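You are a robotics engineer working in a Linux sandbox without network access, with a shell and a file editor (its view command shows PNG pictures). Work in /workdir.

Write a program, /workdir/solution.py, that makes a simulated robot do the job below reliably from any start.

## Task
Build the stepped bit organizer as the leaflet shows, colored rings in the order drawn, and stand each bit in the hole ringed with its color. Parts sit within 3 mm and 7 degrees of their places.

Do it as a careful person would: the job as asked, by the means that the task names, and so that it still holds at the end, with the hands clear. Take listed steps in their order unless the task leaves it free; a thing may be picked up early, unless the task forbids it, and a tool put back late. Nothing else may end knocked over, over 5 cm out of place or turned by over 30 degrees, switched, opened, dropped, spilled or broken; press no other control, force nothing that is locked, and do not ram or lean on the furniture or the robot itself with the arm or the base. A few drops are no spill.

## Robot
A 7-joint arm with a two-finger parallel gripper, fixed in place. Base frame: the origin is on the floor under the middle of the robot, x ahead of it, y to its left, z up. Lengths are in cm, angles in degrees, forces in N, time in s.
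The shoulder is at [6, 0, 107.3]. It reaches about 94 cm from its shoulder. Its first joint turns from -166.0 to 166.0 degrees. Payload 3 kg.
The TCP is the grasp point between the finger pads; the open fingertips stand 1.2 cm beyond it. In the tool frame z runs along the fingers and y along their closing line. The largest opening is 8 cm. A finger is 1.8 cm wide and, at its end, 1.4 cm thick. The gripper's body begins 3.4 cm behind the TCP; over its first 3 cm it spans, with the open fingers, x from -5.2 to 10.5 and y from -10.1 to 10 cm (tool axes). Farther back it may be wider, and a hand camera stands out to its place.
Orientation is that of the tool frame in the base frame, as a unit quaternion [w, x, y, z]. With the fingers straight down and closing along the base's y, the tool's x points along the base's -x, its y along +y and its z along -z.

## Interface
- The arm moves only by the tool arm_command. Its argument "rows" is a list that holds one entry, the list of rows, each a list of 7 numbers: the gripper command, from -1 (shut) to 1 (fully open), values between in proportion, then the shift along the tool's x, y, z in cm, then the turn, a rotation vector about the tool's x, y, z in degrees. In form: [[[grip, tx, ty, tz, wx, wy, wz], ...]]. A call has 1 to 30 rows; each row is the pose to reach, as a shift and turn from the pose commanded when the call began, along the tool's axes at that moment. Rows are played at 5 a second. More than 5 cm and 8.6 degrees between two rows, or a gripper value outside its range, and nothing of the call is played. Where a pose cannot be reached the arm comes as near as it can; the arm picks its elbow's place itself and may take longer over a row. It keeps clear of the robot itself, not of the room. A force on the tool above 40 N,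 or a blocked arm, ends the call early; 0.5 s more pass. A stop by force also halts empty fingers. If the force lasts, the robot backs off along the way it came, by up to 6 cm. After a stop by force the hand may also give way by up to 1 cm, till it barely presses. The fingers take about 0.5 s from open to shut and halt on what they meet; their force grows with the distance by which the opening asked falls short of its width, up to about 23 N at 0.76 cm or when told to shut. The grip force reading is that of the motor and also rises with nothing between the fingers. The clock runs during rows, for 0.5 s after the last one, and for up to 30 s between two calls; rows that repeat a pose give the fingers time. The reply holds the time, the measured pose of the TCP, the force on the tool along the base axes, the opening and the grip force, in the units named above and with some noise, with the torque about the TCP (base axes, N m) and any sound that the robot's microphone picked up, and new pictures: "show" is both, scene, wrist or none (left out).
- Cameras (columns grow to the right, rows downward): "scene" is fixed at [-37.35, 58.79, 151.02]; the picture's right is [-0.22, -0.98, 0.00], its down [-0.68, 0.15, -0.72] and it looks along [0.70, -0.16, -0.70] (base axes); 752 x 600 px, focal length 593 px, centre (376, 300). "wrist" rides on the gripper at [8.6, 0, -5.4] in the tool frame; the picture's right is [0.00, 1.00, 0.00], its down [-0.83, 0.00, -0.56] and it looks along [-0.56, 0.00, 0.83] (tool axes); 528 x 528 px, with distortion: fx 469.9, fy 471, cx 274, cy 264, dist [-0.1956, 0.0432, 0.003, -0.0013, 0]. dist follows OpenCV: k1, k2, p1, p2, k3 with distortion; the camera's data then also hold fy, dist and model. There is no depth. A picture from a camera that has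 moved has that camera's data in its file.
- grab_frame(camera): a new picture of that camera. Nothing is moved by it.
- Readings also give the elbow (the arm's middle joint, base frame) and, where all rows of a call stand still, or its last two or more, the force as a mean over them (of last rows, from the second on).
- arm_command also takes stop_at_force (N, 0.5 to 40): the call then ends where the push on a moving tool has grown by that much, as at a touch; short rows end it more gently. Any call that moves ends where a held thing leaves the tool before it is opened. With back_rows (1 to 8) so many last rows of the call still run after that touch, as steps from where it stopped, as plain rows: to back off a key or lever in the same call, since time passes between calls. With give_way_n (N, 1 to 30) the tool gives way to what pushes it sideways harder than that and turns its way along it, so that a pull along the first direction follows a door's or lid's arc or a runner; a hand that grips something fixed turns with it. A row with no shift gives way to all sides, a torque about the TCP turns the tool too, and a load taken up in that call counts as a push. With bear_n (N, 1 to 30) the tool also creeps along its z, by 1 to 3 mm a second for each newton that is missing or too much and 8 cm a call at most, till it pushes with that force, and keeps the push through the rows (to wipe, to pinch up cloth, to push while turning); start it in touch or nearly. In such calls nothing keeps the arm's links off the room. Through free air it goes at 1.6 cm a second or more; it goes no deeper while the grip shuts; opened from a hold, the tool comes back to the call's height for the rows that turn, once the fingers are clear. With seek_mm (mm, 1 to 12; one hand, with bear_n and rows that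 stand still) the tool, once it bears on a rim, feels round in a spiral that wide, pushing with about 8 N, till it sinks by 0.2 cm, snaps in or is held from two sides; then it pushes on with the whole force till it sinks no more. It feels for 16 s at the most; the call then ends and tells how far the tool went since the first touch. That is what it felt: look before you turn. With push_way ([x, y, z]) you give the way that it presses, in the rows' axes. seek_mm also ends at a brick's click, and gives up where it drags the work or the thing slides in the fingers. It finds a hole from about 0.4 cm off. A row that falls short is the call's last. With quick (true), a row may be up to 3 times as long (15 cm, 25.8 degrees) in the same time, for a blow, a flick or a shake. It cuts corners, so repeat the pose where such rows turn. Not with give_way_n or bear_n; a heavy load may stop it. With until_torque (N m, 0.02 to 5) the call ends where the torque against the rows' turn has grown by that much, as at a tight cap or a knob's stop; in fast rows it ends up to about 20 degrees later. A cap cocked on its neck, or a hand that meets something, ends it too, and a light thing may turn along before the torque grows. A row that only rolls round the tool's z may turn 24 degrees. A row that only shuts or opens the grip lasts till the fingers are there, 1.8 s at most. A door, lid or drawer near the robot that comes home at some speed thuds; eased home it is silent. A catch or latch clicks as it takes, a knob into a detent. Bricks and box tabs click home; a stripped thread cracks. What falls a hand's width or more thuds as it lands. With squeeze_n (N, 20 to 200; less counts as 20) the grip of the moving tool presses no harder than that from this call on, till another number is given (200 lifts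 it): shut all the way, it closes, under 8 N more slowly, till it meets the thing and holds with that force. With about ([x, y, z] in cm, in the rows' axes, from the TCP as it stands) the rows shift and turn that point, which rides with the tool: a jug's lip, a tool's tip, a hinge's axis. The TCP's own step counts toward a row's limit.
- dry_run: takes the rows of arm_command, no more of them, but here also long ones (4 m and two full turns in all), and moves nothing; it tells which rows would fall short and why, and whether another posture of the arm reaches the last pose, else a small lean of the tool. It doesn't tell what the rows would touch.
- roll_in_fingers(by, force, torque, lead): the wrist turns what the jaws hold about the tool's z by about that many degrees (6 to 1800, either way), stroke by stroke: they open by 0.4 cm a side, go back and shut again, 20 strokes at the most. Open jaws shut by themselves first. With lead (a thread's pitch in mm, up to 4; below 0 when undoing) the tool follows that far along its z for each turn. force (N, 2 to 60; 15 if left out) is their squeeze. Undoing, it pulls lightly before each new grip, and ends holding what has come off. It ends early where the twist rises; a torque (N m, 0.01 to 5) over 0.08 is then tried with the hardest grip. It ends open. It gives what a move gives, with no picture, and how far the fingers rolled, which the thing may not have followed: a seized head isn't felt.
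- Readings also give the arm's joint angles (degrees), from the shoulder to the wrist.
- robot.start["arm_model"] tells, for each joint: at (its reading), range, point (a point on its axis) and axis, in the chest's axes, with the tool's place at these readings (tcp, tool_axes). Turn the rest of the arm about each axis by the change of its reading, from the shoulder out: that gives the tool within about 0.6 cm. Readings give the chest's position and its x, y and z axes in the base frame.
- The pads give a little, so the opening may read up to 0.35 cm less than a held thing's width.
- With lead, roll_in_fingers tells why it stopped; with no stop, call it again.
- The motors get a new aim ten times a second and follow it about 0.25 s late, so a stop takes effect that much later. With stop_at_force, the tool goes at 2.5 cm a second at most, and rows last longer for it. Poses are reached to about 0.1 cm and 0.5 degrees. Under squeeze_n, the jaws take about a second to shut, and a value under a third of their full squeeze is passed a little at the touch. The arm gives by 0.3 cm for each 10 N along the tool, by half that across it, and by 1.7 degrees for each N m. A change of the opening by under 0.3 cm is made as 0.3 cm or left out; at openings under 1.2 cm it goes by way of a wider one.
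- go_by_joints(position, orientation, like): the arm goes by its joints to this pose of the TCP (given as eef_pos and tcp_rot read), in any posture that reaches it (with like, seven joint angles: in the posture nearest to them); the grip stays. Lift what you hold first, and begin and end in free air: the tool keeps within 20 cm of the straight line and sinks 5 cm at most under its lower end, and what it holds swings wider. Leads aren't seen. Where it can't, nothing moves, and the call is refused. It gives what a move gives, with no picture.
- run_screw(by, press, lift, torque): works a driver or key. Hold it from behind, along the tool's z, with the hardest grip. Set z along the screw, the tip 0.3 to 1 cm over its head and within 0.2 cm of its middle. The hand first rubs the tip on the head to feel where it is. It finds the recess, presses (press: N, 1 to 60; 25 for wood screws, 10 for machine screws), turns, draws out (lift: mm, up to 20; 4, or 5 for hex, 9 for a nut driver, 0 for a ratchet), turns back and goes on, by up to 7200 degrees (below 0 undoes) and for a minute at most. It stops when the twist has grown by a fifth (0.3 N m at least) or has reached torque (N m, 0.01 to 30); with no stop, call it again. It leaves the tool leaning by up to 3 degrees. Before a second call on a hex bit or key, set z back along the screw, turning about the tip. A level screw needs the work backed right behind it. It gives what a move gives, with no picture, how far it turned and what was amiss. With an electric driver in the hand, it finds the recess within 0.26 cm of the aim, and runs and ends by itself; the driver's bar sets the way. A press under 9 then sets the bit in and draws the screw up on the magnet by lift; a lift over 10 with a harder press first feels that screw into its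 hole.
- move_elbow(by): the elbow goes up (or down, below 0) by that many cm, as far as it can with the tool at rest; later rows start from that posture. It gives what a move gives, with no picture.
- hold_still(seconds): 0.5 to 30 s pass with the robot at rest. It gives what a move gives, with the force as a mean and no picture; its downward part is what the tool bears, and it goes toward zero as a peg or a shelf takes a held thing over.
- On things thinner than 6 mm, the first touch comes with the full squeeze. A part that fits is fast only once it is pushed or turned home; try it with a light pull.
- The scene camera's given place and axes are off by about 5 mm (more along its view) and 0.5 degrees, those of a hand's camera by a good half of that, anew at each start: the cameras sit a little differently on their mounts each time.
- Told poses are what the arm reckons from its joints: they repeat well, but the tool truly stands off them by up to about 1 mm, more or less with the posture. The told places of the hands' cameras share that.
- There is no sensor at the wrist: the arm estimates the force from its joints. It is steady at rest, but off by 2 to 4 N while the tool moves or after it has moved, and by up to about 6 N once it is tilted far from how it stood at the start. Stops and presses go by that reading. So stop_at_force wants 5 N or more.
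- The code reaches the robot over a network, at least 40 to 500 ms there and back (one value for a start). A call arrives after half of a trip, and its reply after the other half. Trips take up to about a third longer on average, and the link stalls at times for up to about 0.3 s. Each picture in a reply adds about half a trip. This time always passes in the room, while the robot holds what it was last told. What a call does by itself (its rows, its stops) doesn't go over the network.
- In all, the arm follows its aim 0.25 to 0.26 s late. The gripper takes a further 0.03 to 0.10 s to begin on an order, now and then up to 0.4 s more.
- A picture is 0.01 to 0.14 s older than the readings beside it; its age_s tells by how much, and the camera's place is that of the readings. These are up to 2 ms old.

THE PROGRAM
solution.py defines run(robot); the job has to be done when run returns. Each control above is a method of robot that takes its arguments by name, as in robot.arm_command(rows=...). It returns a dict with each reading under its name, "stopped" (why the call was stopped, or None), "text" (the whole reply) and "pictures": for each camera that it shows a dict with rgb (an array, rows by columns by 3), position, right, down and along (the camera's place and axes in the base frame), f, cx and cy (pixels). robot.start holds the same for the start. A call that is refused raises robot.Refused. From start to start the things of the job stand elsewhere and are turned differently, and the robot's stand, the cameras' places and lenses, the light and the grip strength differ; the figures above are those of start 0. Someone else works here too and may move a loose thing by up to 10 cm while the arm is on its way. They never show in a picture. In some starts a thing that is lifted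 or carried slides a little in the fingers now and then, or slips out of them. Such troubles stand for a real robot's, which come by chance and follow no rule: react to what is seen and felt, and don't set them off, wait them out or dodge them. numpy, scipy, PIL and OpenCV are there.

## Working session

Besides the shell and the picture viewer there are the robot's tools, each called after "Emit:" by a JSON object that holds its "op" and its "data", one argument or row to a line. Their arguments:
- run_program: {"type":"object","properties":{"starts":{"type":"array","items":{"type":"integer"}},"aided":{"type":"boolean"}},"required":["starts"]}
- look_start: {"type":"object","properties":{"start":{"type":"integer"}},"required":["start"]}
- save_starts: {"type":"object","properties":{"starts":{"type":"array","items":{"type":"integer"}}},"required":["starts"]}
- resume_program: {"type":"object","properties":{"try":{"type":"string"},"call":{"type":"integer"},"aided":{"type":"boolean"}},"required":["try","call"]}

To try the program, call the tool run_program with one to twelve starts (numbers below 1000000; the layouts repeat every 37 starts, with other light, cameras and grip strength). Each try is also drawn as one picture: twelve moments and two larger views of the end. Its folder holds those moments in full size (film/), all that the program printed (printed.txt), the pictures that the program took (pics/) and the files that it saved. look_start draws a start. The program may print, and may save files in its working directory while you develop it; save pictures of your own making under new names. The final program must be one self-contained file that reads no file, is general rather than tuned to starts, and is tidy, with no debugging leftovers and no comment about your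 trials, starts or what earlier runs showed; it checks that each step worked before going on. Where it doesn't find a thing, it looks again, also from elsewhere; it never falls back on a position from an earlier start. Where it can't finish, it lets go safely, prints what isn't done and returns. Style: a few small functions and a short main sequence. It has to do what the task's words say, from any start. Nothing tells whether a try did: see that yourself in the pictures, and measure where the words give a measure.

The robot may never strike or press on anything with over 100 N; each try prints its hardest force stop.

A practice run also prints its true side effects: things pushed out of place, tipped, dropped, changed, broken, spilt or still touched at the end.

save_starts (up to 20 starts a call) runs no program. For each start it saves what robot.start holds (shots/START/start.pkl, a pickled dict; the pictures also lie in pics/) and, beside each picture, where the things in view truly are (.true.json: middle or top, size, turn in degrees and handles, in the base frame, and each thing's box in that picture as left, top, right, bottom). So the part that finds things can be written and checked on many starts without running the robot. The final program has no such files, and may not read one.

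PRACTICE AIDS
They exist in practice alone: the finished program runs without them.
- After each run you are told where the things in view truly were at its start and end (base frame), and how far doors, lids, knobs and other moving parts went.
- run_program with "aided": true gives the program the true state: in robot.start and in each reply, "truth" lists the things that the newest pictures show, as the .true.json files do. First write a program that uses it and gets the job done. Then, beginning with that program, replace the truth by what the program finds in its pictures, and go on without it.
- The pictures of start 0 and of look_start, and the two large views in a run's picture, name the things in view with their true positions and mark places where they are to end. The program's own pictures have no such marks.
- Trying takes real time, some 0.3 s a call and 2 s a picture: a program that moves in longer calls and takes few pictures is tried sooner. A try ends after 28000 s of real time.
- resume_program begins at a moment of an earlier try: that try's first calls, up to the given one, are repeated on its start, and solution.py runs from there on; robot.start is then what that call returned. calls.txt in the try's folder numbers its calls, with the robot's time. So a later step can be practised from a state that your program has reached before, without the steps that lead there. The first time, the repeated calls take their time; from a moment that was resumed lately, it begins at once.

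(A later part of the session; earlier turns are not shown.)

```bash
cd /workdir; sed -n 870,1200p solution.py
```

```text
# -------------------------------------------------------------------------------------- the bench

class Job:
    """The arm, the poses of the station, the base and the block, the leaflet's steps, and what is held."""

    def __init__(self, robot):
        self.arm = Arm(robot)
        self.station = self.base = self.block = self.held = self.hold = None
        self.sides = [Side("left side", -1), Side("right side", 1)]
        self.rails = [Rail(name, step) for step, name in enumerate(LEAFLET)]
        rows = [[Bit(colour, rail) for colour in ring_places(rail.name)] for rail in self.rails[::-1]]
        self.steps = [self.sides, *([rail] for rail in self.rails), *rows]
        self.bits, self.parts = sum(rows, []), sum(self.steps, [])

    def set_station(self, pose):
        self.station, self.base, self.block = pose, pose, pose @ BLOCK_PLACE
        for side in self.sides:
            side.pose = pose @ side.parking

    @property
    def is_end_on(self):
        """Whether a bit is held so that its head hides its shank, and its tilt cannot be seen."""
        return isinstance(self.held, Bit) and lean(self.hold) < 128

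    def at(self, x, y, z=0.0):
        return apply(self.station, (x, y, z))

    def solids(self, *but):
        """The base, the block and the located parts, except those of the named shapes."""
        pieces = [(BASE, self.base), (BLOCK, self.block)] + [(part.shape, part.pose) for part in self.parts]
        return solids_of((shape, pose) for shape, pose in pieces if pose is not None and shape not in but)

    def obstacles(self, *but):
        return self.solids(*but) + [solid.moved(self.station) for solid in FURNITURE]

    def is_free(self, socket):
        return all(part.pose is None or norm((part.pose - socket)[:3, 3]) > 1 for part in self.parts)

    def frame(self):
        """The base and the sides and rails that are built on it, each as its shape and pose."""
        return [(BASE, self.base)] + [(part.shape, part.pose) for part in self.sides + self.rails if part.done]

    def goal(self, part):
        if isinstance(part, Bit):
            return Place(part.rail.pose @ part.hole, part.entry, [(part.rail.shape, part.rail.pose)])
        return Place(self.base @ part.goal, part.entry, self.frame())

    def move_base(self, pose):
        """Notes that the base has shifted on the mat, along with all that is built on it."""
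        self.base = shift(*pose[:2, 3], self.base[2, 3]) @ turn(z=bearing(pose[:, 0]))
        for part in self.parts:
            if part.done:
                part.pose = self.base @ part.goal

    def move_block(self, pose):
        """Notes that the block has shifted on the mat, along with the bits in it."""
        for bit in self.in_block():
            bit.pose = pose @ inv(self.block) @ bit.pose
        self.block = pose

    def in_block(self):
        block = BLOCK.at(self.block)
        return [bit for bit in self.bits if bit.pose is not None and clearance(bit.pose[None, :3, 3], block) < 0]

    def rests(self, part):
        """Free places where the part can be set down to be taken anew, in groups from the best to the worst."""
        loose = self.solids(part.shape, BLOCK)
        loose += [rod(4, (-20, 5)).moved(shift(*other.lost[:3, 3])) for other in self.parts
                  if other.pose is None and other.lost is not None and other is not part]
        groups = [[Place(self.station @ spot @ part.grounded(attitude)) for spot in part.rest_spots]
                  for attitude in part.attitudes]
        if isinstance(part, Bit):
            groups.insert(0, [Place(self.block @ hole, HOLE_DEPTH, [(BLOCK, self.block)]) for hole in BLOCK_HOLES])
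        return [[place for place in group if is_clear(apply(place.pose, part.shape.skin), loose, 1.5)]
                for group in groups]

    def travel(self, pose, lead=0.0):
        """Goes up, across and down to the pose, no higher than the hand, its load and the lead call for."""
        arm, obstacles = self.arm, self.obstacles() + [HEADROOM.moved(self.station)]
        load = [apply(self.hold, self.held.shape.skin)] if self.held else []
        skin = np.vstack([BODY_SKIN, finger_skin(max(arm.gap, arm.opening)), *load])
        for height in min(arm.aim[2, 3], pose[2, 3] + lead) + np.arange(0, 40, 1.0):
            start, end = arm.raised(arm.aim, height), arm.raised(pose, max(height, pose[2, 3] + lead))
            if all(is_clear(apply(p, skin), obstacles, 1.4) for p in [start, *arm.line(start, end, 2)]):
                return arm.move(start, end, pose, step=2.5 if self.held else 4.0)
        raise Setback("there is no free way")

    def look_at(self, point, distance, side=0, elevation=58):
        arm, obstacles = self.arm, self.obstacles()
        arm.lift_elbow()
        for farther, share in product((0, 6, 12), (1, 0.6, 0.3, 0)):
            for pose in arm.viewpoints(point, distance + farther, side * share, elevation):
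                skin = apply(pose, np.vstack([BODY_SKIN, finger_skin(8)]))
                if arm.may_reach(pose) and is_clear(skin, obstacles, 2.5) and arm.reaches([pose]):
                    self.travel(pose)
                    return arm.look()
        raise Setback("there is no viewpoint")


# ---------------------------------------------------------------------------------------- finding

def station_sightings(arm):
    """Rough poses of the station: from the scene camera, then from the hand, raised and swung round."""
    arm.move(shift(z=max(108 - arm.aim[2, 3], 0)) @ arm.aim)
    yield spot_station(View(arm.robot.start["pictures"]["scene"]))
    for direction in (30, -20, 80, -70):
        arm.move(shift(*arm.shoulder) @ turn(z=direction) @ shift(38, 0, 20) @ FINGERS_DOWN)
        yield spot_station(View(arm.robot.grab_frame(camera="scene")["pictures"]["scene"]))
        yield spot_station(arm.look())


def find_station(job):
    """Locates the station by its base, and gives the view that has confirmed it."""
    for rough in station_sightings(job.arm):
        if rough is not None:
            job.set_station(rough)
            view = job.look_at(job.at(0, -2), 44)
            pose, support = fit(BASE, rough, [view], (1.5, 1.5, 0.4, 0.3, 0.3, 1.5))
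            if support > 0.6:
                job.set_station(pose)
                return view
    raise Setback("the base is not found")


def calibrate(job, overview):
    """Finds the hand camera's true mount along with the base's pose, from views all round the base."""
    views = [overview] + [job.look_at(job.at(x, 0), distance, side)
                          for x, distance, side in ((6, 27, 85), (10, 21, 0), (-6, 27, -85), (-10, 21, 0))]
    station, mount = job.station, job.arm.mount
    pieces, others = [(BASE, station)], job.solids(BASE)
    corners = apply(station, [(x, y, 0) for x in (-10, 10) for y in (-7, 7)])
    motions = [fit_together(pieces, [view], (0.6, 0.6, 0.5, 0.4, 0.4, 0.5), station, others)[0] for view in views]
    seen = np.array([view.project(apply(motion, corners)) for view, motion in zip(views, motions)])
    level = shift(*station[:2, 3], BASE_HEIGHT) @ turn(z=bearing(station[:, 0]))
    spread = np.array([1, 1, 0.04, 0.02, 0.02, 1, 0.4, 0.4, 0.5, 0.4, 0.4, 0.4])

    def seat(view, x):
        return inv(view.hand @ mount @ from_vector(x[6:])) @ level @ from_vector(x[:6]) @ inv(station)

    def misses(x):
        return np.r_[np.ravel([view.pixels(apply(seat(view, x), corners)) for view in views] - seen), x / spread]

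    x = least_squares(misses, np.zeros(12), loss="soft_l1").x
    change, support = align(pieces, views, lambda view, change: seat(view, x + change), spread / 2, others, False)
    if support < 0.6:
        raise Setback("the hand camera could not be calibrated")
    job.set_station(level @ from_vector((x + change)[:6]))
    job.arm.mount = mount @ from_vector((x + change)[6:])


def track(job, pieces, views):
    """Where the first of the pieces, a slab, now stands on the mat; the other pieces go with it."""
    others, best, found = job.solids(*dict(pieces)), 0.45, None
    for x, y in sorted(product(range(-9, 10, 3), repeat=2), key=norm):
        moved = [(shape, shift(x, y) @ pose) for shape, pose in pieces]
        motion, support = fit_together(moved, views, (1, 1, 0.01, 0.01, 0.01, 3), moved[0][1], others)
        if support > best:
            best, found = support, motion @ moved[0][1]
        if best > 0.68:
            break
    if found is None:
        raise Setback("it is not found")
    return found


def survey_block(job):
    """Measures the block; the heads' colours tell which hole holds each of the bits not yet seen."""
    views = [job.look_at(apply(job.block, (0, 0, 2)), 34, side, 66) for side in (0, 50)]
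    job.move_block(track(job, [(BLOCK, job.block)], views))
    bits = [bit for bit in job.bits if bit.pose is None and bit.lost is None]
    holes = [job.block @ hole for hole in BLOCK_HOLES if job.is_free(job.block @ hole)]
    woods = [view.colour_at(apply(job.block, plan_grid((7, 10), 1).reshape(-1, 3))) for view in views]
    distances = np.zeros((len(bits), len(holes)))
    for (view, wood), (i, bit), (k, hole) in product(zip(views, woods), enumerate(bits), enumerate(holes)):
        head = view.colour_at(apply(hole, bit.crown))
        distances[i, k] += 0.5 if head is None or wood is None else colour_distance(head - wood, bit.colour) / 2
    for i, k in zip(*linear_sum_assignment(distances ** 2)):
        if distances[i, k] < 0.8:
            bits[i].pose = holes[k]


def survey_base(job):
    """Measures the base with what is built on it, and gives the views."""
    views = [job.look_at(apply(job.base, (0, 0, 4)), 36, side, 62) for side in (-35, 35)]
    job.move_base(track(job, job.frame(), views))
    return views


def sockets(job, part):
    """The poses in which the part stands in one of the free holes or slots that take it."""
    if isinstance(part, Bit):
        poses = [job.block @ hole for hole in BLOCK_HOLES]
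        poses += [job.goal(bit).pose for bit in job.bits if bit.rail.done]
    else:
        poses = [job.base @ part.goal] + ([job.station @ part.parking] if isinstance(part, Side) else [])
    return list(filter(job.is_free, poses))


def guesses(job, part, views, point):
    """Groups of rough poses of the part round the point, the likelier ones first."""
    yield [pose for pose in sockets(job, part) if norm(pose[:2, 3] - point[:2]) < 8]
    mat = apply(job.station, plan_grid((38, 14), 1.0).reshape(-1, 3) + (0, -5, MAT_Z + 0.2))
    if isinstance(part, Bit):
        for head in spot_colour(part.colour, views, point, mat, job.obstacles(), 2.6):
            yield [shift(*head) @ attitude @ shift(z=-HEAD_MIDDLE) for attitude in part.lies]
        return
    for k, (level, attitude) in enumerate(product((part.level, 0), part.lies)):
        ground = shift(*point[:2], BASE_HEIGHT + level)
        yield [guess for view in views for guess in spot_part(part, attitude, view, ground, job.solids())]
        if k == 0 and isinstance(part, Rail):
            for pose in islice(spot_rings(part, views, point, mat, job.obstacles()), 4):
                yield [pose @ turn(x=roll) for roll in (0, 20, -20, 45, -45)]


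def plausible(job, part, pose):
    """Whether the part would there stand in a socket, or else rest on something without cutting into it."""
    if any(near(pose, socket, 1.5, 15) for socket in sockets(job, part)):
        return True
    points = np.vstack([part.shape.skin] + [solid.pose[:3, 3] for solid in part.shape.solids])
    return abs(clearance(apply(pose, points), job.obstacles())) < 0.5


def locate(job, part, views, point):
    """Gives the part the plausible pose round the point that the views confirm best, if there is one."""
    others, best, found = job.solids(), part.proof, None
    for group in guesses(job, part, views, point):
        for guess in group:
            score, pose = confirm(part, guess, views, part.wide_spread, others)
            score -= 0.06 * sum(clearance(miss[None], part.shape.at(pose)) < 1 for miss in part.misses)
            if score > best and plausible(job, part, pose):
                best, found = score, pose
        if best > 1.3 * part.proof:
            break
    part.pose = found


def search(job, part):
    """Looks where the part was last seen, then all over the bench; other lost parts are noted on the way."""
    points = [job.at(x, y, MAT_Z) for x, y in ((-36, -3), (-12, -6), (12, -6), (34, -3), (-52, 8), (52, 0))]
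    if part.lost is not None:
        last = np.r_[part.lost[:2, 3], points[0][2]]
        points = [last] + sorted(points, key=lambda point: norm(point - last))
    job.arm.opening = 8
    for point in points:
        views = [job.look_at(point, part.sight, side, 64) for side in part.sides]
        for other in [part] + [rail for rail in job.rails if isinstance(part, Rail) and rail is not part]:
            if other.pose is None:
                locate(job, other, views, point)
        if part.pose is not None:
            return
    part.misses.clear()
    raise Blocked("it is not found")


def inspect(job, part, views):
    """Measures the part anew; it counts as lost if it is not about where it was."""
    spread = np.r_[norm(part.pose[:3, :3].T * part.spread[:3], axis=1), part.spread[3:]]
    score, pose = confirm(part, part.pose, views, spread, job.solids(part.shape) + [MAT.moved(job.station)])
    if score < part.proof - 0.17:
        part.lose(part.pose)
        raise Setback("it is not where it was")
    part.pose = part.settled(pose)


def seated(job, part):
    goal = job.goal(part).pose
    return part.miss(part.pose, goal).max() < 0.3 and lean(inv(goal) @ part.pose) < 6


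# --------------------------------------------------------------------------------------- planning

# A grip, the fingers' opening for it, the part's pose as it is taken, and where and how it is put.
Plan = namedtuple("Plan", "grip opening source place")

STANDOFF = shift(z=-5.5)


def awkwardness(job, hand):
    """Prefers a hand that points down, faces the leaflet and has not far to go, on an arm that is bent."""
    facing = wrap(bearing(hand[:3, 1]) - bearing(job.station[:3, 0]) - 180)
    way = abs(job.arm.twist(hand) - job.arm.twist(job.arm.aim)) / 800 + norm((hand - job.arm.aim)[:3, 3]) / 50
    return (180 - lean(hand)) / 30 + abs(facing) / 150 + way + max(job.arm.stretch(hand) - 70, 0) / 2


def stances(job, hand_on_part, poses, spins):
    """The part's poses, of the given ones in all spins, at which the hand may be put on it; the best first."""
    found = []
    for (k, pose), spin in product(enumerate(poses), spins):
        hand = pose @ spin @ hand_on_part
        if hand[2, 2] < -0.3 and job.arm.may_reach(hand):
            found.append((awkwardness(job, hand), k, pose @ spin))
    return sorted(found, key=lambda entry: entry[0])


def free_opening(hand, openings, obstacles, own, margin):
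    """The first of the openings with which the hand gets to that pose without a touch, if there is one."""
    way = [hand @ shift(z=-back) for back in (0, 1.5, 3.5, 5.5)]
    for opening in openings:
        if all(is_clear(apply(pose, finger_skin(opening)), obstacles, margin) for pose in way):
            return opening if all(is_clear(apply(pose, BODY_SKIN), obstacles + own, 0.35) for pose in way) else None


def berths(job, part, grip, places):
    """The places in which the part can be put with that grip, each in the part's best spin first."""
    obstacles = job.obstacles(part.shape)
    for _, k, pose in stances(job, grip.settled, [place.pose for place in places], part.spins):
        if free_opening(pose @ grip.settled, [grip.width + 0.7], obstacles, [], 0.1):
            yield places[k]._replace(pose=pose)


def plans(job, part, places, grips):
    """Ways to take the part and put it in one of the places, the cheapest first."""
    obstacles, poses, ranked = job.obstacles(part.shape), [place.pose for place in places], []
    for grip in grips:
        if sources := stances(job, grip.pose, [part.pose], part.spins[:1] if grip.is_makeshift else part.spins):
            if targets := [(0,)] if grip.is_makeshift else stances(job, grip.pose, poses, part.spins):
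                ranked.append((grip.cost + sources[0][0] + targets[0][0], grip, sources))
    for spares, margin in (((1.4, 0.8), 0.14), ((0.8, 0.4, 0.2), 0.05)):
        for _, grip, sources in sorted(ranked, key=lambda entry: entry[0]):
            for _, _, pose in sources:
                openings = np.add(grip.width, spares)
                if opening := free_opening(pose @ grip.pose, openings, obstacles, part.shape.at(pose), margin):
                    for place in islice(berths(job, part, grip, places), 1):
                        yield Plan(grip, opening, pose, place)
                    break


def choose_plan(job, part, options):
    """The first plan that the arm can follow, for groups of places each with the grips that suit them."""
    for places, grips in options:
        for plan in islice(plans(job, part, places, grips), 10):
```

```bash
cd /workdir; sed -n 1200,1520p solution.py
```

```text
        for plan in islice(plans(job, part, places, grips), 10):
            pick, put = plan.source @ plan.grip.pose, plan.place.pose @ plan.grip.settled
            if job.arm.reaches([pick @ STANDOFF, pick, shift(z=4) @ pick, shift(z=4) @ put, put]):
                return plan
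    raise Blocked("no grip reaches it")


def choose_place(job, groups):
    """The first of the places that can be reached with the part as it lies in the fingers now."""
    grip = Grip(inv(job.hold), job.arm.gap, 0)
    for places in groups:
        for place in islice(berths(job, job.held, grip, places), 6):
            if job.arm.reaches([shift(z=4) @ place.pose @ grip.pose, place.pose @ grip.pose]):
                return place
    raise Setback("it cannot be put anywhere as it is held")


# --------------------------------------------------------------------------------------- handling

def approach(job, part, options):
    """Goes over the part and measures it from there, until the plan for it stays the same."""
    job.arm.lift_elbow()
    plan = choose_plan(job, part, options)
    for _ in range(3):
        standoff, job.arm.opening = plan.source @ plan.grip.pose @ STANDOFF, plan.opening
        job.travel(standoff)
        inspect(job, part, [job.arm.look()])
        plan = choose_plan(job, part, [([plan.place], [plan.grip]), *options])
        if near(plan.source @ plan.grip.pose @ STANDOFF, standoff, 1.2, 6):
            return plan
    raise Setback("it is not seen the same way twice")


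def grasp(job, part, plan):
    """Lowers the open fingers round the part by feel, and shuts them."""
    arm, pick = job.arm, plan.source @ plan.grip.pose
    arm.opening = plan.opening
    arm.move(pick @ shift(z=-3.2), step=1.0)
    arm.feel(pick, 10)
    part.lose(part.pose)
    if not near(arm.pose, pick, 0.3, 2):
        raise Setback("the fingers met something")
    arm.grip(min(plan.grip.width + 0.1, plan.opening - 0.3), 0, 0, yielding=plan.grip.is_makeshift)
    if arm.is_empty:
        part.misses.append(pick[:3, 3])
        raise Setback("the fingers have missed it")
    job.held, job.hold = part, inv(plan.grip.settled)


def lift(job, pose):
    """Lifts the part just gripped and gives a view of it; if it pokes under something, it is first drawn out."""
    arm, skin = job.arm, apply(pose, job.held.shape.skin)
    if not all(is_clear(skin + (0, 0, height), job.solids(), -0.1) for height in (2, 3.5)):
        arm.feel(shift(*2.5 * pose[:3, 2]) @ arm.aim, 8)
    arm.move(shift(z=3.2) @ arm.aim, step=0.8)
    view = arm.look()
    if arm.is_empty:
        raise Setback("it has slipped out of the fingers")
    return view


def check_rings(job, view):
    """A rail's edges look alike all along it. If the wrong rings show, it is set back to be located anew."""
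    rail = job.held
    score, _ = confirm(rail, view.hand @ job.hold, [view], rail.spread, job.solids(), facing=0.55)
    if score < rail.proof and not rail.was_set_back:
        rail.was_set_back = True
        lay_down(job, 4)
        raise Setback("it is not gripped where it should be")


def take(job, part, options):
    """Picks the part up and measures how it is held. Tells where it is to go."""
    plan = approach(job, part, options)
    grasp(job, part, plan)
    view = lift(job, plan.source)
    if not plan.grip.is_makeshift:
        if isinstance(part, Rail):
            check_rings(job, view)
        measure_hold(job, view)
    if near(job.hold @ plan.grip.settled, np.eye(4), 0.3, 3):
        return plan.place
    return choose_place(job, [[plan.place], *job.rests(part)])


def measure_hold(job, view):
    """Measures how the part lies in the fingers; a slide has to show clearly to be believed."""
    part, expected, others = job.held, view.hand @ job.hold, job.solids()
    if job.arm.is_empty:
        raise Setback("it has slipped out of the fingers")
    spreads = np.array([(0.04, 0.04, 0.02, 0.5, 1, 0.3), (0.08, 0.05, 0.3, 0.7, 2.5, 0.5), (0.5, 0.1, 0.7, 5, 7, 2)])
    if job.is_end_on:
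        spreads *= (1, 1, 1, 0.3, 0.1, 1)
    pose, support = fit(part.shape, expected, [view], spreads[0], others, view.hand, False)
    for spread in spreads[1:]:
        if support < 0.9:
            slid, better = fit(part.shape, expected, [view], spread, others, view.hand)
            if better > support + 0.05 + spread[0] / 5:
                pose, support = slid, better
    if support < 0.3:
        raise Setback("it does not lie in the fingers as it should")
    job.hold = inv(view.hand) @ pose
    return pose


def measure_place(job, place, view):
    """Where this picture shows the place to be, by its marks."""
    others = job.solids(*dict(place.marks)) + job.held.shape.at(view.hand @ job.hold)
    motion, support = fit_together(place.marks, [view], (0.15, 0.15, 0.04, 0.05, 0.05, 0.3), place.pose, others)
    if support < 0.8:
        shifted, better = fit_together(place.marks, [view], (0.7, 0.7, 0.04, 0.05, 0.05, 2), place.pose, others)
        if better > support + 0.1:
            motion, support = shifted, better
    if support < 0.35:
        raise Setback("its place is not where it was")
    return motion @ place.pose


def line_up(job, place):
    """Brings the held part just over its place, and tells where the pictures show that place."""
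    arm, part, target = job.arm, job.held, place.pose
    over = shift(z=place.entry + part.hover)
    in_sight = isinstance(part, Bit) and not job.is_end_on
    if not in_sight:
        job.travel(over @ target @ inv(job.hold) @ part.aside)
        view = arm.look()
        measure_hold(job, view)
        target = measure_place(job, place, view)
    job.travel(over @ target @ inv(job.hold), lead=1.5)
    for _ in range(3):
        view = arm.look()
        pose = measure_hold(job, view)
        if in_sight:
            target = measure_place(job, place, view)
        miss = part.miss(pose, over @ target)
        if miss[:2].max() > part.play / 2 or miss[2] > 0.2:
            arm.move(over @ target @ inv(pose) @ arm.aim)
        if miss[:2].max() < 2 * part.play and miss[2] < 0.3:
            break
    return target


def insert(job, place):
    """Lowers the held part into its place and lets go once it is seen to be down."""
    arm, part, first_hold = job.arm, job.held, job.hold
    for offset in (0, 0) if job.is_end_on else (0, 0, 1, -1, 2, -2):
        target = line_up(job, place)
        above = shift(*offset * part.play * turn(z=bearing(arm.aim[:, 0]))[:3, 0]) @ arm.aim
        bottom = shift(z=-place.entry - part.hover - 0.3) @ above
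        if offset:
            arm.move(above)
        arm.feel(bottom, 6)
        if part.miss(arm.pose @ job.hold, target)[2] > 0.3:
            arm.wiggle(target, 1.6 * part.play)
            arm.feel(shift(z=bottom[2, 3] - arm.aim[2, 3]) @ arm.aim, 7)
        pose = measure_hold(job, arm.look())
        if part.miss(pose, target)[2] < 0.3:
            if place.marks[0][0] is not BLOCK:
                job.move_base(target @ inv(place.pose) @ job.base)
            return release(job, target)
        arm.move(shift(z=above[2, 3] - arm.aim[2, 3] + 0.5) @ arm.aim, step=0.8)
        if lean(inv(first_hold) @ job.hold) > 13:
            raise Setback("it is being levered round in the fingers")
    raise Setback("it does not go in")


def release(job, pose):
    arm = job.arm
    job.held.pose, job.held = pose, None
    arm.grip(arm.gap + 0.8, arm.gap + 0.8)
    arm.move(arm.aim @ STANDOFF, step=1.5)


def lay_down(job, depth):
    """Lowers the held part until it touches what is under it, and lets go; it may then tip or roll."""
    part = job.held
    job.arm.feel(shift(z=-depth) @ job.arm.aim, 6)
    release(job, job.arm.pose @ job.hold)
    part.lose(part.pose)


def put(job, place):
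    if place.entry:
        return insert(job, place)
    job.travel(shift(z=2) @ place.pose @ inv(job.hold))
    lay_down(job, 3.5)


def free_hand(job):
    """Backs the hand off after a setback; what it still holds goes to the best rest that can be managed."""
    arm, part = job.arm, job.held
    for passed_over in range(1 if job.is_end_on else 0, 3):
        arm.look()
        if not job.held or arm.is_empty:
            break
        with suppress(Setback):
            arm.move(shift(z=2) @ arm.aim, step=0.8)
            return put(job, choose_place(job, job.rests(part)[passed_over:]))
    if job.held and not arm.is_empty:
        return lay_down(job, 25)
    if job.held:
        job.held = None
        part.lose(arm.pose @ job.hold)
    if arm.aim[2, 3] < BASE_HEIGHT + 7 or not is_clear(apply(arm.aim, finger_skin(arm.gap)), job.obstacles(), 1.5):
        arm.move(arm.aim @ STANDOFF, step=1.5)


# -------------------------------------------------------------------------------------- the job

def install(job, part):
    """Takes the part to its goal and checks that it sits there, or else to a rest for a better grip."""
    if part.pose is None:
        search(job, part)
    if not seated(job, part):
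        stands = isinstance(part, Bit) and lean(part.pose) < 5
        makeshifts = [] if stands else list(part.makeshifts(job.station))
        options = [(places, part.grips if places[0].entry else part.grips + makeshifts)
                   for places in [[job.goal(part)], *job.rests(part)] if places]
        put(job, take(job, part, options))
        if part.pose is None:
            return
        inspect(job, part, [job.arm.look()])
    if seated(job, part):
        part.pose, part.done = job.goal(part).pose, True


def make_room(job, part):
    """Moves the bit that is most in the hand's way to the part to a hole of the block farther off."""
    def distance(pose):
        return norm(pose[:2, 3] - middle[:2] + 2 * turn(z=job.arm.outward(middle))[:2, 0])

    middle = apply(part.pose, part.shape.skin.mean(0))
    for bit in sorted(job.in_block(), key=lambda bit: distance(bit.pose)):
        holes = [place for place in job.rests(bit)[0] if distance(place.pose) > max(distance(bit.pose) + 2, 8)]
        if bit is not part and holes and distance(bit.pose) < 12:
            put(job, take(job, bit, [(holes, bit.grips)]))
            return
    raise Blocked("no bit can be moved out of its way")


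def review(job):
    """Looks over the organizer; a part that is not seen to sit in its place counts as not done."""
    job.arm.opening = 8
    views = survey_base(job)
    for part in job.parts:
        if part.done and (attempt(job, inspect, part, views) or not seated(job, part)):
            part.done = False


def attempt(job, step, *arguments):
    """Runs a step. If it meets a setback, this frees the hand and gives the setback."""
    try:
        step(job, *arguments)
    except (Setback, job.arm.robot.Refused) as setback:
        name = " ".join([step.__name__] + [part.name for part in arguments[:1]])
        print(f"{name}: {setback}")
        if step is not free_hand and job.station is not None and attempt(job, free_hand):
            attempt(job, free_hand)
        return setback


def prepare(job):
    calibrate(job, find_station(job))
    survey_block(job)


def complete(job, part, insist):
    """Tries the part again and again, unless it proves out of reach and no room can be made for the hand."""
    for count in range(6):
        setback = not part.done and attempt(job, install, part)
        if isinstance(setback, Blocked):
            if not insist or part.pose is None or attempt(job, make_room, part):
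                return
        elif setback and count % 2:
            attempt(job, survey_base)
            attempt(job, survey_block)


def build(job):
    """Goes through the leaflet's steps in their order; within a step, what is left over is tried again."""
    for parts in job.steps:
        for insist, part in product((False, True), parts):
            complete(job, part, insist)
        if not all(part.done or part in job.bits for part in parts):
            return


def withdraw(job):
    job.arm.move(job.arm.raised(job.arm.aim, BASE_HEIGHT + 20))


def run(robot):
    job = Job(robot)
    if not all(attempt(job, prepare) for _ in range(3)):
        attempt(job, search, job.rails[0])
        build(job)
        attempt(job, review)
        build(job)
    attempt(job, withdraw)
    missing = [part.name for part in job.parts if not part.done]
    print("Not done: " + ", ".join(missing) if missing else "The organizer is built and filled.")
```

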